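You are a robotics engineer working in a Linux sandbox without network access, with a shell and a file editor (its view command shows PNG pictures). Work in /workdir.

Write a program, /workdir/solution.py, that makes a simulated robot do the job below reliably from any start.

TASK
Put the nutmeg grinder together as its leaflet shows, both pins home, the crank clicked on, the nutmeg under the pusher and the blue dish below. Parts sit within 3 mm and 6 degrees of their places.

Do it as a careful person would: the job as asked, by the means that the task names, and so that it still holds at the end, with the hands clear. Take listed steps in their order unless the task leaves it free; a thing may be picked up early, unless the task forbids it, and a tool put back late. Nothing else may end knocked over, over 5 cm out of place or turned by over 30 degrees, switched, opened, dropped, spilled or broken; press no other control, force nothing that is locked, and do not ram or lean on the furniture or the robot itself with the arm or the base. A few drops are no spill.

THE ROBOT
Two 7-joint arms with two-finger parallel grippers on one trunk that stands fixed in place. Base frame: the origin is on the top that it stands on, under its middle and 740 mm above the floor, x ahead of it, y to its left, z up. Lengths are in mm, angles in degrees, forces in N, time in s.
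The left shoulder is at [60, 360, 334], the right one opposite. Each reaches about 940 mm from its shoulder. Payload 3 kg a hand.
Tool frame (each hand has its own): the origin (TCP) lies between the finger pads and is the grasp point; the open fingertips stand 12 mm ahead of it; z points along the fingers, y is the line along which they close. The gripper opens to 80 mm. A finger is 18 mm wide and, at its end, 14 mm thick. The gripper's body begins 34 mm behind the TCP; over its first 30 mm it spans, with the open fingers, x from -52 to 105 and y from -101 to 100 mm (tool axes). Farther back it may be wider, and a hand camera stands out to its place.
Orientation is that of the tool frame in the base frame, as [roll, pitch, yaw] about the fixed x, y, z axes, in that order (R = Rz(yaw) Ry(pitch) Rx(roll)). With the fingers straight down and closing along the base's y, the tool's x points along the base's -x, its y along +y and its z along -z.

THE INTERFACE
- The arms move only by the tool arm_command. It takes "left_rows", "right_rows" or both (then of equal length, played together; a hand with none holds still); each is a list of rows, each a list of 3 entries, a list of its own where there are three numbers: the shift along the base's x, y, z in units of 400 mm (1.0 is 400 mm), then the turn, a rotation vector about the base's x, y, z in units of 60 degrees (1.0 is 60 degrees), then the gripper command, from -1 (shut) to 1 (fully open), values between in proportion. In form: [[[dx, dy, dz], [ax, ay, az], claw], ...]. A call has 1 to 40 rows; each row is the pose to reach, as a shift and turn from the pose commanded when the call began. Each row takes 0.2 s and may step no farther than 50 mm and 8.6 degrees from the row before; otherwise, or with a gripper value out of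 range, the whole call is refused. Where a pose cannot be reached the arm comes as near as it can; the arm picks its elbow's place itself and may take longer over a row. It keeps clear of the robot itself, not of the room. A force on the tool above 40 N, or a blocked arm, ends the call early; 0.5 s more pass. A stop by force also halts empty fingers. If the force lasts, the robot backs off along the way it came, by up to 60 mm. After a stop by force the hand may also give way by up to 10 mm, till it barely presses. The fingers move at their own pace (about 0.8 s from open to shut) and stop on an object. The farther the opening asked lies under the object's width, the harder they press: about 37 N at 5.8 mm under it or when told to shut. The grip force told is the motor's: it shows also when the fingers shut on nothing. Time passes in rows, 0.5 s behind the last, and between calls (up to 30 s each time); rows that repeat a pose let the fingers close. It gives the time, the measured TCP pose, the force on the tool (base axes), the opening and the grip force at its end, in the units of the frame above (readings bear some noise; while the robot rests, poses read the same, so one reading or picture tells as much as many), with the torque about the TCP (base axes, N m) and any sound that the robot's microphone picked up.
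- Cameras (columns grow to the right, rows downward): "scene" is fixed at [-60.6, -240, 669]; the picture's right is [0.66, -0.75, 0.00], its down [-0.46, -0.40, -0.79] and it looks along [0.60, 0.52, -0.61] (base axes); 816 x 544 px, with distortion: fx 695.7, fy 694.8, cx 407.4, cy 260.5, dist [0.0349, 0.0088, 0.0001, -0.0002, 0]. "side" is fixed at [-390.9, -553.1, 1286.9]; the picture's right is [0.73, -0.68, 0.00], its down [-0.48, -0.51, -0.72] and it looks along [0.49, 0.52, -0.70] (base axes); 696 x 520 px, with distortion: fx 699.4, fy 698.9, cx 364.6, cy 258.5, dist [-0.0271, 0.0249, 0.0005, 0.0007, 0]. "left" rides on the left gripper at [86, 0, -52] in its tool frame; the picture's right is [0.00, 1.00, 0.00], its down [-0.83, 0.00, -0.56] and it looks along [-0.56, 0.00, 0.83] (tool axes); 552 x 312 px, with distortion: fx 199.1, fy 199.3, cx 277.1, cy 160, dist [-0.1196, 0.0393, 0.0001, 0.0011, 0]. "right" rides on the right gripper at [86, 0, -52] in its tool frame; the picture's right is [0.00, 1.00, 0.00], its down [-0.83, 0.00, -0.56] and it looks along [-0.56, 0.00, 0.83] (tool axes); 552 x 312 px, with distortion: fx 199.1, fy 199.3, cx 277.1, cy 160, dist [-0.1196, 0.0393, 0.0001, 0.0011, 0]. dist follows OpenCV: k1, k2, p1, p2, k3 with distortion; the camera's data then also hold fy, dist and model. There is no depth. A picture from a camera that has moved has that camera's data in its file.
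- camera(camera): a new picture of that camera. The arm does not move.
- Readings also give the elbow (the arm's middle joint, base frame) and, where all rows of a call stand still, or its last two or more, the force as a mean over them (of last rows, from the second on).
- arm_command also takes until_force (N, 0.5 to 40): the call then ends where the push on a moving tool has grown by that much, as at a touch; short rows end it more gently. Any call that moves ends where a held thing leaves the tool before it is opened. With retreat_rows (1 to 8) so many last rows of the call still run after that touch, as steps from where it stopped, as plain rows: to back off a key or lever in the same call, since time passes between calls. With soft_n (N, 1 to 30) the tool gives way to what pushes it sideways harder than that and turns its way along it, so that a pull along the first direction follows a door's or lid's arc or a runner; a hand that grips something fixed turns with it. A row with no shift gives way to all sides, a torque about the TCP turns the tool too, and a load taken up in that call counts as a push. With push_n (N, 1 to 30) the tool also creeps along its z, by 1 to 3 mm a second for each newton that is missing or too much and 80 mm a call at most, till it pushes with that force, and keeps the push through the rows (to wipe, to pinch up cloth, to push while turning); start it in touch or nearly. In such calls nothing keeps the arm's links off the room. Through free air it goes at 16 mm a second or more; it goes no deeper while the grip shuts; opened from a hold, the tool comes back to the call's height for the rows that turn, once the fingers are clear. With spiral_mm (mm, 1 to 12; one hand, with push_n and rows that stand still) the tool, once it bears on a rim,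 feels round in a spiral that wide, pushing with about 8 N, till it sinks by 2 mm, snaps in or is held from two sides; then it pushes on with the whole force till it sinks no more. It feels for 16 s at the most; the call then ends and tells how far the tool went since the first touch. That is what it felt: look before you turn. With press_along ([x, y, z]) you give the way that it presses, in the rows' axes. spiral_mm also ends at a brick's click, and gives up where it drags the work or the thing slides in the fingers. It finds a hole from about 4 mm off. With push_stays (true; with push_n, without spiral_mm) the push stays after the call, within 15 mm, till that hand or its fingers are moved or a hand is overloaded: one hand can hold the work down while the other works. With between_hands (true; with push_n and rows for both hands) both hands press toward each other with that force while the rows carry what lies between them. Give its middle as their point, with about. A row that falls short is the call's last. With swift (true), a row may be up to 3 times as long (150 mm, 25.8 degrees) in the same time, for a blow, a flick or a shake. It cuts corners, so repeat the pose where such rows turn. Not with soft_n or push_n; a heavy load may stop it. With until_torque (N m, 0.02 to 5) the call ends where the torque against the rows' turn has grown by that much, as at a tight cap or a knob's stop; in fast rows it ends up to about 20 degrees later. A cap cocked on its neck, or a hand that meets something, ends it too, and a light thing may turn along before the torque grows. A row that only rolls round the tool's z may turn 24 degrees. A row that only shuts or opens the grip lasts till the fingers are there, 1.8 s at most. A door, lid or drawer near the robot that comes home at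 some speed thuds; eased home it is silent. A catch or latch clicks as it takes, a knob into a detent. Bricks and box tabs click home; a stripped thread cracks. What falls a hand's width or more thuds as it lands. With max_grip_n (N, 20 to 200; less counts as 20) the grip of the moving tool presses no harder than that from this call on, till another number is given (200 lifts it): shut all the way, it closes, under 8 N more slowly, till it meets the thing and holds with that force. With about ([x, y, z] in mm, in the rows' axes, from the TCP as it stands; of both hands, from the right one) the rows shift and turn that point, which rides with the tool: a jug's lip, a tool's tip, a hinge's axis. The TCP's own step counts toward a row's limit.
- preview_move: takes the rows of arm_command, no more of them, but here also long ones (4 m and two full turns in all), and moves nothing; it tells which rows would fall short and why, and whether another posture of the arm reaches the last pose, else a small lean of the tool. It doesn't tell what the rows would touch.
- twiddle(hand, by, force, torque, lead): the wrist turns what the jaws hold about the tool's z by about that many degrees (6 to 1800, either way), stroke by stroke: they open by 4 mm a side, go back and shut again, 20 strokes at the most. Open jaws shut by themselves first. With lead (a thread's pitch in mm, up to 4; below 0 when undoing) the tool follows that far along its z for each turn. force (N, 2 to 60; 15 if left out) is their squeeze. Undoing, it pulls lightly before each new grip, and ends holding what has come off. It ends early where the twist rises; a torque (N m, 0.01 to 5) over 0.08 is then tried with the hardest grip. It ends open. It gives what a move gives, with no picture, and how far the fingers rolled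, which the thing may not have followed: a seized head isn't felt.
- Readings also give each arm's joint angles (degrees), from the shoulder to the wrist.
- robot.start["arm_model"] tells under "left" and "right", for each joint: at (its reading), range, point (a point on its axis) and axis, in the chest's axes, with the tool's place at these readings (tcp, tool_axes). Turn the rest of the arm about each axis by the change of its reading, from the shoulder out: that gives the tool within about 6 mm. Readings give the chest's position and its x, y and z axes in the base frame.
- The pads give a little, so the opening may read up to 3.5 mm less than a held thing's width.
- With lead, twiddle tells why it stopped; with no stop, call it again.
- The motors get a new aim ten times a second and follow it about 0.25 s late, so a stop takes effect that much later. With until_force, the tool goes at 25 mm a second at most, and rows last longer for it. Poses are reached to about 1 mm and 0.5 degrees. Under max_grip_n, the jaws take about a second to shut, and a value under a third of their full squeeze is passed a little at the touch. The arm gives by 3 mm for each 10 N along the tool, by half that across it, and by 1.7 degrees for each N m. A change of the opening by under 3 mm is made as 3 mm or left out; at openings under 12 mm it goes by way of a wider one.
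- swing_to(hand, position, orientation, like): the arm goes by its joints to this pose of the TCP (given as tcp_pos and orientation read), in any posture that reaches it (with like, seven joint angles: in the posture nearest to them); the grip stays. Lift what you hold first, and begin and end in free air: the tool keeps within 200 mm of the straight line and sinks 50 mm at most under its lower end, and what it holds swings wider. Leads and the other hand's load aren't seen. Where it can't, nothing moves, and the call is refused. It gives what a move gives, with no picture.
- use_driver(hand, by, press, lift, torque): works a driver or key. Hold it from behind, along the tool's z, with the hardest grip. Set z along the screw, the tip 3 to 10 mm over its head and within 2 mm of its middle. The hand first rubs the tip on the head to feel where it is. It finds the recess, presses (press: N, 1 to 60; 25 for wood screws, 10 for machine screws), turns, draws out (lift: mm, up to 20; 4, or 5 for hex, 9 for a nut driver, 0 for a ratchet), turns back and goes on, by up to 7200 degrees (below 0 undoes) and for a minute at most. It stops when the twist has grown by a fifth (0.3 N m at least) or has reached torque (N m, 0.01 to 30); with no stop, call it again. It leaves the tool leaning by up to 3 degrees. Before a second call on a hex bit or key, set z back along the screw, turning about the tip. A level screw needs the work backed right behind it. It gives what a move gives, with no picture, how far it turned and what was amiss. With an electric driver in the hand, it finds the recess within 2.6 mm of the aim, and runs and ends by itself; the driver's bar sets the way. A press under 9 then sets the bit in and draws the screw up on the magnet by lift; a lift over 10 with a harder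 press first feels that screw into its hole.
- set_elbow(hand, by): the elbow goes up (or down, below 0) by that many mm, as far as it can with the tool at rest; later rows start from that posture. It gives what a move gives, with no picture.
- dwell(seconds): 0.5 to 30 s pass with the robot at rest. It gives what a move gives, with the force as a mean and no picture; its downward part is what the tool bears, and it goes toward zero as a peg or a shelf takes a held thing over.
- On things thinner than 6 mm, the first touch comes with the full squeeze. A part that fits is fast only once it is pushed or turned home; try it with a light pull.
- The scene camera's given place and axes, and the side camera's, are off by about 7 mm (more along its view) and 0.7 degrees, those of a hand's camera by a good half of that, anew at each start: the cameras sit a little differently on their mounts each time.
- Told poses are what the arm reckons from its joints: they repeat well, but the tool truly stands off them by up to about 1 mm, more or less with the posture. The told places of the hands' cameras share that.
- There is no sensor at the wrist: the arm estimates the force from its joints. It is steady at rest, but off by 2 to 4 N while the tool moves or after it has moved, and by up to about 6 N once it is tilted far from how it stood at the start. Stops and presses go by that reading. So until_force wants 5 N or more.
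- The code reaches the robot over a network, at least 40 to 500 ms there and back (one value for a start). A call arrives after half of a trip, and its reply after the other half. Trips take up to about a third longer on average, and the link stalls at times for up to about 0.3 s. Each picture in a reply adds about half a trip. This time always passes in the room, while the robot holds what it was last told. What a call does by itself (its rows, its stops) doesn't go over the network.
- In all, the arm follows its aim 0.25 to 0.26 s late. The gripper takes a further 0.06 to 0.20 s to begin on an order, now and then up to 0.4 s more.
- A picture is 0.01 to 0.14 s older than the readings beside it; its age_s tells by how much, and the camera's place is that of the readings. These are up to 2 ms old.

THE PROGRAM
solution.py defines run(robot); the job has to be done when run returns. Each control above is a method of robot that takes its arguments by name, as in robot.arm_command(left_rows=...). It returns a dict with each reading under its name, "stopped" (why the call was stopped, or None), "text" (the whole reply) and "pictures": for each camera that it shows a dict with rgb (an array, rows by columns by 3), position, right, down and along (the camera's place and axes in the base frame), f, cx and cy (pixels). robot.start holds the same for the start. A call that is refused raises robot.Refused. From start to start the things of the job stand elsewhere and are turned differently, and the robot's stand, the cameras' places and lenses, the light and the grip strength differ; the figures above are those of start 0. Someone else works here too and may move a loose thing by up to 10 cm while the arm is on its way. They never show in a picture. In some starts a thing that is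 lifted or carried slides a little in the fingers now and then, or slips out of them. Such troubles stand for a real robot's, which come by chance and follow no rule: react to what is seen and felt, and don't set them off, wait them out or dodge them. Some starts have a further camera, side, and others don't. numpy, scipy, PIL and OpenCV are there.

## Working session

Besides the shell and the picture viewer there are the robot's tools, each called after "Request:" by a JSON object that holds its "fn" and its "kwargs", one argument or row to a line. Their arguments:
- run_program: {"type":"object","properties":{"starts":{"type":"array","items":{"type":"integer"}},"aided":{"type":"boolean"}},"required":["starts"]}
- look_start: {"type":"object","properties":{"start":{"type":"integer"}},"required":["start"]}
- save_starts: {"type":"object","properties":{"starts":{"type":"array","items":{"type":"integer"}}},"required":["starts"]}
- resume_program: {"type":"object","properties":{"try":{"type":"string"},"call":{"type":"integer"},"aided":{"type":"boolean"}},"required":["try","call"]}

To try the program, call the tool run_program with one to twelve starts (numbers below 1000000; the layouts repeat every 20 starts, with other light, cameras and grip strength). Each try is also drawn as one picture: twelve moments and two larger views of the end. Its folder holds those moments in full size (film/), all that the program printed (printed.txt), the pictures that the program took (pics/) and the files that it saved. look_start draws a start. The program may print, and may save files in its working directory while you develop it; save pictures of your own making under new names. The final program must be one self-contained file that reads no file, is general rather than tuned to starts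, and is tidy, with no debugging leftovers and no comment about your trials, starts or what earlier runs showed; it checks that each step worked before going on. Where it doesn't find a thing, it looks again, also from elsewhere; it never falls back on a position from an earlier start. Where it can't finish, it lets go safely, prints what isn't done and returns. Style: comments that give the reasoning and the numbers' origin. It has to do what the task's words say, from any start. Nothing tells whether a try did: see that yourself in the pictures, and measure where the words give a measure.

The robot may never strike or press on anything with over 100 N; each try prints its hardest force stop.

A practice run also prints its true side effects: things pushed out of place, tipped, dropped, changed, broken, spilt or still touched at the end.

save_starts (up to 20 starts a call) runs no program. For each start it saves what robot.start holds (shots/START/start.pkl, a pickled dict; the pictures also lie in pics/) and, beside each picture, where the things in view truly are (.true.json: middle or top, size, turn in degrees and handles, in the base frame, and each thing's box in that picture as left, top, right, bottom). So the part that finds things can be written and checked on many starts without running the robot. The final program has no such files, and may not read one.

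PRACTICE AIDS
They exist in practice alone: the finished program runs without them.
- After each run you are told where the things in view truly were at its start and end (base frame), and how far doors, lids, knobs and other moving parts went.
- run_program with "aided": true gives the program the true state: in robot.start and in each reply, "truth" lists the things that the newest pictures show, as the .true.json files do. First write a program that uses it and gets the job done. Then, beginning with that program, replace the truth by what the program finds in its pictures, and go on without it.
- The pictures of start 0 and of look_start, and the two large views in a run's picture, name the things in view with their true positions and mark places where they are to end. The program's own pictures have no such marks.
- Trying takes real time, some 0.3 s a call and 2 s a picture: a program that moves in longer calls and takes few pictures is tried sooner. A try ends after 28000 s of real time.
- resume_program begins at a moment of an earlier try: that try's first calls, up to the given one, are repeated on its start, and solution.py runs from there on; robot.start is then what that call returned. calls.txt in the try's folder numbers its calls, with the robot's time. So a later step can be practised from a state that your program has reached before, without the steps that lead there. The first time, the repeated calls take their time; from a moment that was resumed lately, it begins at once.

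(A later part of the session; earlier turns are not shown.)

```bash
cd /workdir; sed -n 228,392p src/i_job.py
```

```text
        return self.places[SEATS[name].taker][:3, :3] @ SEATS[name].way

    def see_load(self, arm, view):
        """Corrects how the part lies in the fingers, and notes whether it has slid there.

        The hand's own camera hardly tells how far away the part is, so the fit keeps close to the pose in
        which it was taken. A slide shows in that its edges leave the pixels where they last were; the
        changing background alone spoils up to a third of them."""
        arm.check_load()
        if arm.marks and len(arm.marks[0]) > 10:
            offset, weight = view.match(*arm.marks, 0, 0.7)
            stayed = ((np.abs(offset) < 0.6) & (weight > 0.15)).mean()
            arm.slid = bool(arm.slid or stayed < 0.5)
            dbg("  stayed", round(stayed, 2), len(offset), "SLID" * int(stayed < 0.5))
        screens = others(self.places, arm.load)
        body = Body([(arm.load, EYE4)], arm.taken, (0.5, 0.3, 0.5, 0.5, 0.4, 0.5), inv(arm.taken), held=True)
        fit([body], [view], (4, 2), screens)
        dbg("  load", arm.load, body.move.round(1), round(body.score, 2), body.points, arm.width)
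        arm.grip = body.T
        self.places[arm.load] = arm.T @ arm.grip
        _, uv, across = view.outline(SHAPES[arm.load], self.places[arm.load], screens, True)
        offset, weight = view.match(uv, across, 3, 1.5) if len(uv) else (np.zeros(0),) * 2
        arm.marks = (uv + offset[:, None] * across)[weight > 0.3], across[weight > 0.3]
        dbg_held(arm)

    # Handling --------------------------------------------------------------

    def take(self, plan):
        name, arm = plan.name, plan.arm
        dbg("take", name, arm.hand, round(plan.margin, 1), plan.goal.short, fmt(plan.lying @ plan.grasp), "->", fmt(plan.goal.pose @ plan.grasp))
        arm.other.park()
        T = plan.lying @ plan.grasp
        swivel = plan_takes(arm, T[None], plan.width, solids_of(self.places, but=[name]))[1][0]
        arm.travel(T @ TR(0, 0, -BACK), min(plan.width + GAPE, 80), swivel)
        view = arm.look()
        self.watch(view)
        body = resting(name, plan.lying, 3, 4)
        fit([body], [view], (14, 5, 2), others(self.places, name))
        dbg("  before", body.move.round(1), round(body.score, 2), body.points)
        if body.score < ABSENT or gap(body.T, plan.lying)[0] > 6:
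            self.lost.add(name)
        if self.lost:
            raise Trouble("not where it was: " + ", ".join(sorted(self.lost)))
        self.places[name] = arm.source = body.T
        T = body.T @ plan.grasp
        # The fingers come down 3 mm beside the crank's arm, and only then move up to it.
        above = shifted(T, -3 * body.T[:3, 2] * (name == "crank")) @ TR(0, 0, -BACK)
        arm.settle(above)
        if not arm.reach_in(T):
            arm.move(above, 10)
            raise Trouble(f"the fingers met something on their way to the {name}")
        arm.fingers(0)
        dbg("  grip", arm.width, arm.force().round(1), arm.read("joint angles"))
        if not -5 < arm.width - plan.width < 3:
            arm.fingers(min(plan.width + GAPE, 80))
            arm.move(above, 10)
            raise Trouble(f"the fingers did not get the {name}")
        arm.load, arm.held_width, arm.marks, arm.slid = name, arm.width, None, False
        arm.grip = arm.taken = inv(arm.T) @ body.T
        self.see_load(arm, arm.look())
        # A part that sits askew on the grinder has to come out of its seat first.
        seated = name in SEATS and name not in PUSHED and gap(body.T, self.seat(name))[0] < 20
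        arm.move(shifted(arm.T, UP * (LIFT + SEATS[name].depth if seated else LIFT)), 5)
        self.see_load(arm, arm.look())

    def let_go(self, arm):
        self.places[arm.load] = arm.T @ arm.grip
        arm.load = None
        arm.fingers(arm.held_width + SLACKEN)
        arm.move(arm.T @ TR(0, 0, -BACK), 8)

    def set_down(self, arm, T):
        """Puts the part in the hand on the table at T."""
        name = arm.load
        arm.come_over(shifted(T @ inv(arm.grip), UP * 17))
        height = (arm.T @ arm.grip - T)[2, 3]
        # The base weighs 16 N, and the table should have taken most of that before the fingers open.
        arm.push(-UP, height + (10 if name == "base" else 4), 14 if name == "base" else 6)
        dbg("  down", fmt(arm.T @ arm.grip), arm.force().round(1))
        self.let_go(arm)
        body, view = resting(name, T, 3, 4), arm.look()
        fit([body], [view], (10, 4, 2), others(self.places, name))
        dbg("  stands", body.move.round(1), round(body.score, 2))
        self.places[name] = body.T
        self.watch(view)
        if body.score < ABSENT:
            self.lost.add(name)
            raise Trouble(f"the {name} is not where it was set down")

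    def shift(self, plan):
        self.take(plan)
        self.set_down(plan.arm, plan.goal.pose)

    def line_up(self, plan, before):
        """Holds the part `before` mm short of where it is to be let go, by a picture that shows both it and
        what takes it, so that the errors of arm and camera drop out. Gives the tool's pose at that goal."""
        name, arm, taker = plan.name, plan.arm, SEATS[plan.name].taker
        for _ in range(3):
            view = arm.look()
            self.see_load(arm, view)
            # After a slide its pose is known to some mm only, so it is better taken anew.
            if arm.slid and name != "nutmeg" and self.tries < TRIES / 2:
                raise Trouble(f"the {name} has slid in the fingers")
            self.see_grinder([view])
            self.watch(view)
            if taker != "base":
                self.see_part(taker, [view], 0.8, 0.7)
            way = self.way_in(name)
            T = shifted(self.places[taker] @ plan.goal.seat @ inv(arm.grip), -way * plan.goal.short)
            off = gap(arm.T @ arm.grip, shifted(T, -way * before) @ arm.grip)
            if not arm.can_be_at(T, load=False):
                raise Trouble(f"the hand has no room to bring the {name} in")
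            arm.settle(shifted(T, -way * before))
            if off[0] < 2 and off[1] < 1.5:
                break
        return T

    def insert(self, plan):
        """Brings the part in the hand into its seat, as far as the plan says."""
        name, arm, goal = plan.name, plan.arm, plan.goal
        arm.come_over(shifted(goal.pose @ inv(arm.grip), entry(goal)))
        self.line_up(plan, goal.length + 8)
        if name == "crank":
            self.back_up(plan)
        T = self.line_up(plan, goal.length + NEAR + 1)
        way = self.way_in(name)
        sides = unit(np.cross(way, [0.3, 0.3, 1] if abs(way[2]) < 0.5 else self.places["base"][:3, 1]))
        sides = np.array([sides, np.cross(way, sides)])

        def left_to_go():
            return (T[:3, 3] - arm.T[:3, 3]) @ way

        # Parts that stand in their seats are pressed on it. Where one only has to be far enough in, a
        # push must stay under the 9 N that tip the grinder.
        beyond = 0 if goal.short or name == "crank" else 9
        start, landed = goal.length + NEAR, 0.0
        for k, peck in enumerate(PECKS):
            if not (name in ("chute", "pusher") and landed > goal.length - 3 and self.corner_first(arm, shifted(T, -way * landed), k)):
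                arm.settle(shifted(T, peck @ sides - way * start))
            touched = arm.push(way, left_to_go() + beyond, 8 if way[2] < -0.5 else 6)
            landed = left_to_go()
            dbg("  peck", k, touched, round(left_to_go(), 1), (sides @ (arm.T[:3, 3] - T[:3, 3])).round(1), arm.force().round(1))
            if landed < -6:
                raise Trouble(f"the {name} met no seat")
            if landed < (4.5 if name == "crank" else np.clip(goal.length / 4, 2.5, 5)):
                return
            start = landed + 3 if landed > goal.length - 3 else min(landed + 3, goal.length + NEAR)
            arm.rows([shifted(arm.T, -way * (start - landed))] * 2)
            if k % 4 == 0 and start > goal.length - 3:
                T = self.line_up(plan, start)
        raise Trouble(f"the {name} does not go in")

    def corner_first(self, arm, T, k):
        """Starts a square part that lands on its seat's rim with the tool at T; tells whether there was room to.

        These parts have no chamfer and half a mm of play. Tilted by 7 degrees, the k-th corner dips 2.2 mm into
        the mouth while the others are still above the rim. Moved outward, it finds the two walls, and the tower
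        yields to it. Set upright there, the part has all the play on its far sides."""
        corner = T @ arm.grip @ RZ(45 + 90 * k) @ TR(np.hypot(*SHAPES[arm.load].solids[0][1][:2]), 0, 0)
        poses = [corner @ TR(out, 0, up) @ RY(tilt) @ inv(corner) @ T
                 for out, up, tilt in ((-2.2, 2.5, 7), (-2.2, -2.2, 7), (2, -2.2, 7), (2, -2.2, 0), (1, -4, 0), (0, -5, 0))]
        if not arm.can_be_at(poses[0], load=False):
            return False
        arm.move(poses[0], 2)
        arm.settle(poses[0])
```

```bash
cd /workdir; cat src/g_arm.py
```

```text
# ---------------------------------------------------------------------------
# Moving an arm
# ---------------------------------------------------------------------------


SLIDE = 20.0    # mm that a part may slide before it leaves the fingers: the length of their pads


class Trouble(Exception):
    """A step did not work; the text says what was seen or felt."""


class Arm:
    def __init__(self, job, hand, parking):
        self.job, self.robot, self.hand = job, job.robot, hand
        self.chain = Chain(self.robot.start, hand)
        self.mount = Mount()
        self.opening = 80.0                 # what the fingers were last told
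        self.load, self.grip = None, None   # the part in the hand, and its pose in the tool frame
        self.taken, self.held_width = None, 0.0     # that pose and the opening when it was gripped
        self.source = None                  # where it lay before
        self.marks, self.slid = None, False     # its edges in the last picture, and whether they have ever moved
        self.daring = 0.0                   # how much of the margins a plan may use up
        self.swivels = (0,)                 # how far aside a plan may turn the elbow to take a part
        self.swivel = 0                     # how far aside it is now
        self.parking, self.parked = parking, self.chain.solve(parking)[0][0]
        self.other = None
        self.barred = []                    # poses that looked reachable, but are not

    def read(self, what):
        return np.array(self.job.reply[self.hand + "_" + what], float)

    @property
    def T(self):
        return pose(self.read("tcp_pos"), Rotation.from_euler("xyz", self.read("orientation"), degrees=True).as_matrix())

    @property
    def width(self):
        return float(self.read("width"))

    def force(self):
        key = "mean force" if self.hand + "_mean force" in self.job.reply else "ft_force"
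        return self.read(key)

    def as_rows(self, poses):
        """Rows through poses. They count from the pose as it reads, so a steady sag drops out."""
        now = self.T
        return {self.hand + "_rows": [[((T[:3, 3] - now[:3, 3]) / 400).tolist(), (untwist(T @ inv(now))[3:] / 60).tolist(),
                                       self.opening / 40 - 1] for T in poses]}

    def rows(self, poses, opening=None, **options):
        self.opening = self.opening if opening is None else float(np.clip(opening, 0, 80))
        return self.job.call("arm_command", **self.as_rows(poses), **options)

    def step(self, shift):
        """Rows for a small shift. Under load they must count from the pose as commanded, not as it reads."""
        return {self.hand + "_rows": [[(np.asarray(shift) / 400).tolist(), [0, 0, 0], self.opening / 40 - 1]] * 3}

    def check_load(self):
        if self.load and (self.width < self.held_width - 6 or "left the tool" in str(self.job.reply["stopped"])):
            name, self.load = self.load, None
            self.job.places[name] = self.T @ self.grip
            self.job.lost.add(name)
            raise Trouble(f"the {name} slipped out of the fingers")

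    def load_balls(self):
        """The part in the hand. One that has slid may hang lower."""
        if self.load:
            lower = inv(self.T) @ shifted(self.T @ self.grip, -UP * SLIDE)
            return np.vstack([load_balls(self.load, T) for T in [self.grip] + [lower] * self.slid])
        return None

    def follow(self, poses, opening=None):
        """Runs through poses in free air, and makes sure that it got there."""
        while poses:
            now = self.T
            # The arm shares a turn of the hand out among its joints, so its elbow is seen to every 70 degrees.
            n = next((k for k, T in enumerate(poses[:38]) if k and gap(now, T)[1] > 70), min(len(poses), 38))
            piece, poses = poses[:n], poses[n:]
            reply = self.rows(line(now, piece[0], 45, 8) + piece[1:], opening)
            self.check_load()
            if reply["stopped"] or gap(self.T, piece[-1])[0] > 8:
                self.barred.append((poses or piece)[-1])
                raise Trouble(f"the {self.hand} arm did not get where it was sent ({reply['stopped'] or 'out of reach'})")
            self.tidy_elbow()

    def move(self, T, step=20.0, opening=None):
        self.follow(line(self.T, T, step), opening)

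    def settle(self, T):
        """Takes out what a move left of its error."""
        for _ in range(2):
            mm, degrees = gap(self.T, T)
            if mm > 0.25 or degrees > 0.15:
                self.rows(line(self.T, T, 5) + [T])

    def fingers(self, opening, **options):
        self.rows([self.T] * 2, opening, **options)
        for _ in range(4):
            before = self.width
            self.rows([self.T])
            if abs(self.width - before) < 0.3:
                break

    def push(self, way, length, force, step=1.5):
        """Goes up to `length` along `way` till the push has grown by `force`; tells whether it touched."""
        now = self.T
        reply = self.rows(line(now, shifted(now, way * length), max(step, length / 38)), until_force=force)
        self.check_load()
        return bool(reply["stopped"])

    def reach_in(self, T):
        """Feels its way along the fingers to T; tells whether it got there. In some postures the force reading
        jumps while the arm moves, so only a second stop at the same place counts."""
        left = (T - self.T)[:3, 3] @ T[:3, 2]
        while left > 4 and self.push(T[:3, 2], left - 3, 12, 4):
            before, left = left, (T - self.T)[:3, 3] @ T[:3, 2]
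            dbg("   stop", round(left, 1), self.force().round(1))
            if before - left < 1.5:
                return False
        self.settle(T)
        return True

    def tidy_elbow(self):
        """The arm lets its elbow drift aside; the plans, and the room to the wall, count on it on top."""
        q, room = self.chain.solve(self.T)
        if not self.swivel and room[0] > 0 and np.linalg.norm(self.chain.frames(q[0])[0][:3, 3] - self.read("elbow")) > 35:
            self.job.call("set_elbow", hand=self.hand, by=100)

    def reaches(self, T):
        """Asks the robot, which keeps a wider berth of itself in places, whether a pose can be had."""
        self.other.park()
        first, last = self.chain.solve([self.T, T])[0]
        way = list(self.chain.frames(np.linspace(first, last, 8)[1:-1])[3]) + [T]
        if "no clear posture" in self.job.call("preview_move", **self.as_rows(way))["text"]:
            self.barred.append(T)
            dbg("  barred", self.hand, fmt(T))
            return False
        return True

    def look(self):
        reply = self.job.call("camera", camera=self.hand)
        dbg_look(self, reply)
        load = [(SHAPES[self.load], self.T @ self.grip)] if self.load else []
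        return View(reply["pictures"][self.hand], self.mount, self.T, self.width, load)

    def links(self, q):
        elbow, fore, wrist, _ = self.chain.frames(q)
        shoulder = elbow @ TR(-CRANKED, 0, -UPPER) @ RZ(-self.chain.sign * q[..., 2])
        return np.concatenate([placed(shoulder, SHOULDER), placed(elbow, ELBOW), placed(fore, FOREARM),
                               placed(wrist, WRIST_LINK)], -2)

    def pedestals(self):
        """Both arms' fixed feet and the camera mast between them, as they measure in the pictures, with the
        berth that the robot keeps of them."""
        feet = [(pose(arm.chain.shoulder * [1, 1, 0] + [0, 0, z]), np.array([r, r, h]), True)
                for arm, radius in ((self, 78), (self.other, 87)) for r, z, h in ((90, 30, 30), (radius, 200, 200))]
        between = (self.chain.shoulder + self.other.chain.shoulder) / 2
        return feet + [(pose(between), np.array([60, 60, 600]), True)]

    def as_solids(self, q=None):
        """This arm as something that the other may hit."""
        q = self.read("joint angles") if q is None else q
        tool = self.chain.frames(q)[3]
        balls = [(pose(b[:3]), np.full(3, b[3]), True) for b in self.links(q)]
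        return balls + [(tool @ TR(0, 0, -80), np.array([32, 104, 46]), False),
                        (tool @ TR(70, 0, -65), np.array([38, 22, 32]), False),
                        (tool @ TR(0, 0, -11), np.array([11, 60, 23]), False),
                        (tool @ TR(0, 0, -140), np.array([75, 75, 30]), True)]

    def hand_clearance(self, tool, width, solids, extra=None, far=40.0, fingers=1.0):
        """Air (mm, beyond the margins) between the hand at each pose and the solids. That at the fingers
        counts `fingers` times."""
        hand = HAND if extra is None else np.vstack([HAND, extra])
        return np.minimum(distance(placed(tool, hand), solids + self.pedestals(), far),
                          fingers * distance(placed(tool, finger_balls(width)), solids, far / fingers))

    def clearance(self, q, width, solids, extra=None, far=40.0, fingers=1.0):
        """The same for the whole arm in each posture."""
        return np.minimum(self.hand_clearance(self.chain.frames(q)[3], width, solids, extra, far, fingers),
                          distance(self.links(q), solids, far))

    def can_be_at(self, T, load=True):
        """Whether the arm reaches a pose, and touches nothing there (with its load, if that counts)."""
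        q, room = self.chain.solve(T)
        solids = solids_of(self.job.places, but=[self.load]) + self.other.as_solids()
        return room[0] > 0 and self.clearance(q, self.width, solids, self.load_balls() if load else None)[0] > -3

    def way_to(self, T, opening=None, swivel=0):
        """Postures that lead to T and keep clear of all that is known, straight in the joints if that will do."""
        solids = solids_of(self.job.places, but=[self.load]) + self.other.as_solids()
        width = self.width if self.load or opening is None else max(self.width, opening)
        load = self.load_balls()
        (first,), (room,) = self.chain.solve(self.T)
        if self.swivel or room < -10:
            first = self.read("joint angles")
        (last,), (room,) = self.chain.solve(T, swivel)
        ends = self.clearance(np.array([first, last]), width, solids, load)

        def postures(way):
            return np.vstack([np.linspace(a, b, int(np.abs(b - a).max() / 2.5) + 2)[1:] for a, b in zip(way, way[1:])])

        def is_clear(q, air):
            # Near its ends, a way needs no more air than they have themselves.
            P = self.chain.frames(np.vstack([first, q]))[3][:, :3, 3]
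            wanted = np.minimum.reduce([np.full(len(q), air),
                                        ends[0] - 1 + air / 100 * np.linalg.norm(P[1:] - P[0], axis=1),
                                        ends[1] - 1 + air / 100 * np.linalg.norm(P[1:] - P[-1], axis=1)])
            return all((self.clearance(q[k::4], width, solids, load, air + 1) >= wanted[k::4]).all()
                       for k in (2, 0, 1, 3) if len(q) > k)

        for air, tries in ((15, 30), (8, 120), (3, 300), (1, 0)) if room > 0 and ends[1] > -3 else ():
            for q in map(postures, self.ways(first, last, swivel, tries)):
                if is_clear(q, air):
                    dbg("   way", self.hand, air, len(q)) if air < 15 else None
                    return q
        dbg("   no way", self.hand, round(room, 1), ends.round(1), first.round(), last.round(), self.read("joint angles").round())
        return None

    def go(self, way, T, opening=None, swivel=0):
        """Goes through postures to T. Rows leave the posture to the arm, so to and from an odd one it goes by its
        joints, 15 degrees at a time."""
        poses = list(self.chain.frames(way)[3][:-1]) + [T]
        if not (swivel or self.swivel):
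            return self.follow(thinned(self.T, poses, 25 if self.load else 40), opening)
        self.swivel = swivel or self.swivel
        self.rows([self.T], opening)
        for q, S in list(zip(way, poses))[::-6][::-1]:
            reply = self.job.call("swing_to", hand=self.hand, position=S[:3, 3].tolist(), like=q.tolist(),
                                  orientation=Rotation.from_matrix(S[:3, :3]).as_euler("xyz", degrees=True).tolist())
            dbg("   swing", q.round(), (self.read("joint angles") - q).round(), np.round(gap(self.T, S), 1), reply["time"])
            self.check_load()
            if reply["stopped"] or np.abs(self.read("joint angles") - q)[3:].max() > 25:
                raise Trouble(f"the {self.hand} arm did not get into its posture")
        self.swivel = swivel

    def travel(self, T, opening=None, swivel=0):
        way = self.way_to(T, opening, swivel)
        if way is None:
            self.barred.append(T)
            raise Trouble(f"the {self.hand} arm finds no clear way")
        self.go(way, T, opening, swivel)

    def look_from(self, poses):
        """A list with one picture, from the first of the poses that can be got to; or an empty one."""
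        self.other.park()
        for T in poses:
            way = self.way_to(T, 80) if self.can_be_at(T) else None
            if way is not None:
                self.go(way, T, None if self.load else 80)
                return [self.look()]
        return []

    def come_over(self, T):
        """Brings the load to a pose or, if there is room, so far above it that a slide on the way does no harm."""
        self.other.park()
        high = shifted(T, UP * SLIDE)
        self.travel(high if self.can_be_at(high) else T)

    def park(self):
        if gap(self.T, self.parking)[0] > 20:
            self.travel(self.parking)

    def ways(self, first, last, swivel, tries):
        """Ways in the joints: the straight one, then over the top, then by random postures; short ones first."""
        def exits(q, swivel):
            T = self.chain.frames(q)[3]
            poses = [shifted(T @ TR(0, 0, -back), UP * up) for up in ((15, 30, 45, 90) if swivel else (50, 110, 180))
                     for back in (0, 50)]
            found, room = self.chain.solve(poses, swivel)
            lifts = [[]] + [[p] for p, r in zip(found, room) if r > JOINT_ROOM and np.abs(p - q).max() < 60]
            # From a corner close to its foot, the arm may first have to swing round that as it is.
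            return lifts + [way + [[q, *way][-1] + a * np.eye(7)[0]] for way in lifts for a in (50, 75, -50) if swivel]

        yield from sorted(([first] + a + b[::-1] + [last] for a in exits(first, self.swivel) for b in exits(last, swivel)),
                          key=lambda way: np.abs(np.diff(way, axis=0)[:, :6]).max(1).sum() + len(way))
        dice = np.random.default_rng(tries)
        for k in range(tries):
            # Leaning the upper arm back and opening the elbow lifts the hand and hardly tilts it.
            spread, lift = np.array([1, 1, 0, 1, 1, 1, 2]) * (4 + 25 * k / tries), np.array([0, -12, 0, 0, 0, 12, 0])
            vias = [first + (last - first) * t + dice.normal(size=7) * spread + lift for t in np.sort(dice.random(1 + k % 2))]
            yield [first, *np.clip(vias, self.chain.limits[:, 0] + JOINT_ROOM, self.chain.limits[:, 1] - JOINT_ROOM), last]


def thinned(start, poses, step):
    """As few of the poses as keep each row within `step` mm and 7 degrees."""
    kept = [start]
    for before, T in zip([start] + poses, poses):
        mm, degrees = gap(kept[-1], T)
        if (mm > step or degrees > 7) and before is not kept[-1]:
            kept += line(kept[-1], before, step, 7)
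    return kept[1:] + line(kept[-1], poses[-1], step, 7)
```

```bash
cd /workdir; cat src/f_find.py
```

```text
# ---------------------------------------------------------------------------
# Finding: pictures are laid onto level slices over the table, where a part's edges agree at their height
# ---------------------------------------------------------------------------

CELL, LEVEL = 2.5, 5.0      # mm across and up; a picture from 350 mm has 1.8 mm a pixel


def tints(image):
    """How red, blue, dark grey, pale and brown each pixel is, from 0 to 1. Ratios hold in any light; wood, which
    is nearest to red, has more green than blue."""
    r, g, b = np.moveaxis(image, -1, 0)
    total = r + g + b + 30
    grey = (0.13 - np.abs(r - b) / total) / 0.05
    return np.clip([((r - 2 * g + b) / total - 0.05) / 0.1, ((b - r) / total - 0.03) / 0.08,
                    np.minimum(grey, (450 - total) / 100), np.minimum(grey + 0.5, (total - 300) / 100),
                    ((r - b) / total - 0.06) / 0.06], 0, 1)


RED, BLUE, DARK, PALE, BROWN = range(5)
# Points inside a part, with the colour that is seen there from any side.
PAINT = {
    "base": [(DARK, x, y, 14) for x in (-55, 0, 55) for y in (-35, 35)],
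    "pin": [(RED, 0, 0, -11)],
    "drum": [(RED, 24 * np.cos(a), 24 * np.sin(a), 1.5) for a in range(6)],
    "crank": [(RED, 0, 0, 11), (DARK, 55.5, 0, -14)],
    "chute": [(RED, x, y, 21) for x in (-14, 14) for y in (-14, 14)],
    "nutmeg": [(BROWN, x, y, 13) for x in (-2, 2) for y in (-2, 2)],
    "dish": [(BLUE, x, y, 10) for x in (-12, 12) for y in (-12, 12)],
    "leaflet": [(PALE, x, 6, 15) for x in range(-195, 196, 30)],
}


class Slices:
    """What some views show of a patch of the table, slice by slice.

    An edge is a complex number whose angle is twice the edge's: so its two sides count alike, while
    edges that cross, as in clutter, cancel. `slack` (mm) widens the edges for cameras that are unsure."""

    def __init__(self, views, low, high, slack):
        self.views, self.low, self.slack, self.done = views, np.array(low, float), slack, {}
        self.grid = np.stack(np.meshgrid(np.arange(low[0], high[0], CELL), np.arange(low[1], high[1], CELL), [0.0]),
                             -1)[:, :, 0]

    def __getitem__(self, level):
        if level not in self.done:
            edges, colours, count = 0, 0, 0.5       # half a blank view, so that one view alone counts less
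            for view in self.views:
                Q = apply(inv(view.T), self.grid + UP * level * LEVEL)
                u, v = np.moveaxis(view.pixels(Q).astype(np.float32), -1, 0)
                image = cv2.remap(view.image, u, v, cv2.INTER_LINEAR, borderMode=cv2.BORDER_REPLICATE)
                seen = cv2.remap(view.free, u, v, cv2.INTER_NEAREST) * (Q[..., 2] > 20)
                slope = (cv2.Sobel(image, -1, 1, 0) + 1j * cv2.Sobel(image, -1, 0, 1)) / 8
                edge = (slope * slope).sum(2) * 100 / (image.mean(2) + 10)
                size = np.sqrt(np.abs(edge)) + 1e-6
                edges, colours, count = edges + seen * edge / size / (size + 8), colours + seen * tints(image), count + seen
            layers = np.stack([edges.real, edges.imag, *colours]) / count
            self.done[level] = [cv2.GaussianBlur(a.astype(np.float32), (0, 0), self.slack / CELL) for a in layers]
        return self.done[level]

    def gather(self, terms):
        """For each place of a thing, the weighted sum of layers at points that go with it."""
        total = np.zeros(self.grid.shape[:2], np.float32)
        rows, columns = total.shape
        for layer, weight, (x, y, z) in terms:
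            i, j = int(round(y / CELL)), int(round(x / CELL))
            if abs(i) < rows and abs(j) < columns:
                part = total[max(-i, 0):rows - max(i, 0), max(-j, 0):columns - max(j, 0)]
                part += weight * self[int(round(z / LEVEL))][layer][max(i, 0):rows + min(i, 0), max(j, 0):columns + min(j, 0)]
        return total

    def guesses(self, name, lying, period):
        """The likeliest poses of a part that rests as `lying` does; it looks the same every `period` degrees."""
        shape, eye = SHAPES[name], TR(0, 0, 400) @ RX(180)
        C = inv(eye) @ lying
        e = shape.edges[facing(shape.edges, inv(C)[:3, 3])]
        e = e[~hidden(apply(C, e[:, :3]), apply(C, shape.tri))]
        P, d = apply(lying, e[:, :3]), e[:, 3:6] @ lying[:3, :3].T
        keep = np.nonzero((np.abs(d[:, 2]) < 0.9) & (P[:, 2] < 100))[0]
        keep = np.random.default_rng(0).permutation(keep)[:90]
        P, across = P[keep], -unit(d[keep, :2]).view(complex)[:, 0] ** 2
        paint = np.array(PAINT.get(kind(name), np.zeros((0, 4))))
        # From one turn to the next, the farthest point goes by two cells.
        yaws = np.linspace(0, period, int(np.radians(period) * np.hypot(*P.T[:2]).max() / (2 * CELL)) + 1, False)
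        best, best_yaw = np.full(self.grid.shape[:2], -1.0), np.zeros(self.grid.shape[:2])
        for yaw in yaws:
            Q, w = apply(RZ(yaw), P), across * np.exp(2j * np.radians(yaw)) / len(P)
            score = self.gather([(0, float(a.real), p) for a, p in zip(w, Q)] + [(1, float(a.imag), p) for a, p in zip(w, Q)])
            if len(paint):
                spots = apply(RZ(yaw) @ lying, paint[:, 1:])
                score *= self.gather([(2 + int(c), 1 / len(paint), p) for c, p in zip(paint[:, 0], spots)])
            best_yaw[score > best] = yaw
            best = np.maximum(best, score)
        i, j = np.nonzero((best >= cv2.dilate(best, np.ones((7, 7)))) & (best > 0.05))
        order = np.argsort(-best[i, j])[:60]
        return [(best[i[k], j[k]], pose(self.grid[i[k], j[k]]) @ RZ(best_yaw[i[k], j[k]]) @ lying) for k in order]


def laid(name, *turns):
    """Poses in which a part rests with its middle over the origin, for pairs of a turn and its period."""
    corners = [apply(R, SHAPES[name].tri.reshape(-1, 3)) for R, _ in turns]
    return [(pose((P.min(0) + P.max(0) * [1, 1, 0]) / [-2, -2, -1]) @ R, period) for P, (R, period) in zip(corners, turns)]


# How each part can rest on the table, the way it is laid out first, and the degrees after which it looks
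# the same again. The odd angles are those at which a second edge comes down on the table.
LYING = {
    "base": [(EYE4, 360)], "leaflet": [(EYE4, 360)],
    "dish": laid("dish", (EYE4, 1), (RX(180), 1), (RX(72.5), 360)),
    "chute": laid("chute", (EYE4, 90), (RX(90), 180)),
    "crank": laid("crank", (RX(-90) @ RZ(180), 360), (RX(-90), 360), (RY(199.6), 360)),
    "housing": [(EYE4, 360)] + laid("housing", *((R, 360) for R in (RY(90), RY(-90), RX(83), RX(-83), RX(180)))),
    **{name: laid(name, (RX(-90), 360), (EYE4, 90)) for name in ("pin1", "pin2")},
    "drum": laid("drum", (RX(-92.5) @ RZ(90), 360), (EYE4, 1)),
    "column": laid("column", (EYE4, 90), (RX(90), 180), (RY(90), 180)),
    "pusher": laid("pusher", (EYE4, 90), (RX(90), 360)),
    "nutmeg": [(EYE4, 1)],
}
# At first these lie in the rest's forks and rails.
ON_REST = {"pin": TR(0, -13.5, 19) @ RX(-90), "drum": TR(0, -44, 39) @ RX(-90) @ RZ(90)}
# Share of an outline that lies on edges: a part that is there gets 0.44 to 0.8, clutter mostly under 0.35.
SURE, LIKELY, ABSENT = 0.46, 0.38, 0.3


def others(places, *names):
    return [(SHAPES[name], T) for name, T in places.items() if name not in names]


def middle_of(name, T):
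    return apply(T, SHAPES[name].tri.mean((0, 1)))


def resting(name, T, mm, degrees, loose=0.0):
    """A part that may have slid on what it rests on; a `loose` one may also lie higher or aslant."""
    yaw = 0 if name in ("dish", "nutmeg") and T[2, 2] > 0.99 else degrees
    return Body([(name, EYE4)], T, (mm, mm, loose, 2 * loose, 2 * loose, yaw), axes=inv(T) @ pose(middle_of(name, T)))


def painted(name, T, views, screens):
    """How much of its colour shows where a part would be at T, from 0 to 1. Points over 16 mm behind the part's
    own faces are left out, and a quarter of the rest may be spoilt by gloss or shade."""
    shares = []
    for view in views:
        to_camera = inv(view.T)
        for colour, *point in PAINT.get(kind(name), ()):
            Q = apply(to_camera @ T, [point])
            u, v = np.clip(view.pixels(Q)[0], 0, view.size - 1).astype(int)
            if (view.free[v, u] and not hidden(Q - 15 * unit(Q), apply(to_camera @ T, SHAPES[name].tri))[0]
                    and not any(hidden(Q, apply(to_camera @ S, shape.tri))[0] for shape, S in screens)):
                shares.append(tints(view.image[v, u])[colour])
    return min(1.33 * sum(shares) / max(len(shares), 1), 1.0)


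def hole_contrast(T, views, screens):
    """How much darker than their faces the column's pin holes look, if it stands at T."""
    spots = np.array([[x, 0, z] for x, z in ((0, 0), (1, 0), (-1, 0), (0, 1), (0, -1), (7, 0), (-7, 0), (0, 7), (0, -7))])
    total, weights = 0.0, 0.01
    for view in views:
        to_camera = inv(view.T)
        for side in (1, -1):
            for z in (12.7, 66.8):
                Q = apply(to_camera @ T, spots + [0, side * 14.8, z])
                squarely = -side * unit(Q[0]) @ (to_camera @ T)[:3, 1]
                u, v = np.clip(view.pixels(Q), 0, view.size - 1).T.astype(np.float32)
                if (squarely > 0.2 and view.free[v.astype(int), u.astype(int)].all()
                        and not any(hidden(Q[:1], apply(to_camera @ S, shape.tri))[0] for shape, S in screens)):
                    grey = cv2.remap(view.image, u[None], v[None], cv2.INTER_LINEAR)[0].mean(1)
                    weight = squarely * (200 / Q[0, 2]) ** 2
                    total, weights = total + weight * (1 - grey[:5].mean() / grey[5:].mean()), weights + weight
    return total / weights


def fitted(name, T, views, screens, mm, loose=0.0):
    """A resting part fitted from about T. What its outline hardly tells is settled by trying each way:
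    where the housing's mouth is, and which of the column's faces have the holes."""
    upright = abs(T[2, 2]) > 0.9
    bodies = [resting(name, T @ RZ(a), mm, 8, loose) for a in range(0, 360, 90 if name == "housing" and upright else 360)]
    for body in bodies:
        fit([body], views, (mm * 200 / np.mean([gap(view.T, T)[0] for view in views]) // 0.5 * 0.5 + 1,), screens)
    body = max(bodies, key=lambda body: body.score)
    if name == "column" and hole_contrast(body.T @ RZ(90), views, screens) > hole_contrast(body.T, views, screens) + 0.03:
        body.start, body.axes = body.start @ RZ(90), RZ(-90) @ body.axes
    return body


def first_pose(name):
    return [(ON_REST.get(kind(name), LYING[name][0][0]), LYING[name][0][1])]


def flat_poses(name):
    """How a part may lie flat on the table, on the rest or on the base's plate."""
    poses = [(TR(0, 0, lift) @ lying, period) for lying, period in LYING[name] for lift in (0, 10, 16)]
    return poses + first_pose(name) * (name == "drum")


def leaning_poses(name):
    """How a part may lean on an edge, in steps of about 13 degrees."""
    turns = [lying for lying, _ in LYING[name]]
    for tilt, step in ((13, 90), (26, 45)) * (name != "nutmeg"):
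        for R in (RX(tilt) @ RZ(a) @ lying for a in range(0, 360, step) for lying, _ in LYING[name]):
            if (alike_poses(name, R)[:, 2, :3] @ np.array(turns)[:, 2, :3].T).max() < np.cos(np.radians(9)):
                turns.append(R)
    return [(TR(0, 0, lift) @ lying, 360) for lying, _ in laid(name, *((R, 0) for R in turns[len(LYING[name]):])) for lift in (0, 11)]


def could_rest(name, T, places, slack):
    """Two things cannot fill the same room, and a part's middle lies among the points that bear it, which are
    those within `slack` mm of the table or of another thing."""
    shape = SHAPES[name]
    inner = [S[:3, 3] + S[:3, 2] * half[2] * k for S, half, _ in shape.solids for k in (-0.5, 0, 0.5)]
    weighty = np.average(inner[1::3], 0, [half.prod() for _, half, _ in shape.solids])
    points = apply(T, np.vstack([shape.edges[::3, :3], inner]))
    balls = np.c_[points, np.zeros(len(points))][:, None]
    # The rest's forks and rails count as blocks, though there is room in them.
    taken = solids_of(places, but=[name, "rest"]) + solids_of({"rest": places["rest"]} if "rest" in places else {})[:1]
    borne = points[distance(balls, solids_of(places, but=[name]), slack + 1) < slack, :2].astype(np.float32)
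    return distance(balls, taken).min() > -5 and ("rest" not in places or len(borne) > 0 and cv2.pointPolygonTest(
        cv2.convexHull(borne), apply(T, weighty)[:2].tolist(), True) > -8)


def candidates(name, slices, places, poses, loose=0):
    """Fits of a part where the slices suggest it in one of these poses, best first. `places` are the other things."""
    def ranked_with(T, mm=2 * slices.slack + 1):
        body = fitted(name, T, slices.views, screens, mm, loose)
        # Among many poses some will fit clutter by chance, so then the colour has to be right, too.
        if len(poses) > 1 and kind(name) in PAINT:
            body.score -= 0.2 * (1 - painted(name, body.T, slices.views, screens))
        possible = body.points > 30 and could_rest(name, body.T, places, 3)
        return sorted(bodies + [body], key=lambda body: -body.score) if possible else bodies

    guesses = sorted((guess for lying, period in poses for guess in slices.guesses(name, lying, period)), key=lambda guess: -guess[0])
    bodies, screens, dice = [], others(places, name), np.random.default_rng(0)
    for k, T in enumerate(islice((T for _, T in guesses if could_rest(name, T, places, 3 + loose)), 16)):
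        bodies = ranked_with(T)
        bodies = ranked_with(T, 1.2) if loose else bodies
        if bodies and bodies[0].score > SURE and k >= (5 if len(poses) > 1 else 1):
            break
    # With all six freedoms, a fit is easily caught on wrong edges, so the best ones are shaken.
    for k in range(36 * bool(loose and bodies)):
        body = bodies[min(k % 3, len(bodies) - 1)]
        bodies = ranked_with(body.T @ body.axes @ twist(dice.normal(size=6) * [1.5, 1.5, 1.5, 3, 3, 2]) @ inv(body.axes), 1.2 + 2 * (k % 2))
    return bodies


def rest_under(places):
    """The rest is wood on wood and shows badly, but at first the pins and the drum lie on it: their middles
    at (-65, -15), (-15, -15) and (60, 0)."""
    pins = (apply(places["pin1"], [0, 0, 13.5]) + apply(places["pin2"], [0, 0, 13.5])) / 2
    x, y, _ = apply(places["drum"], [0, 0, 44])
    return TR(x, y, 0) @ RZ(np.degrees(np.arctan2(y - pins[1], x - pins[0]) - np.arctan2(15, 100))) @ TR(-60, 0, 0)
```

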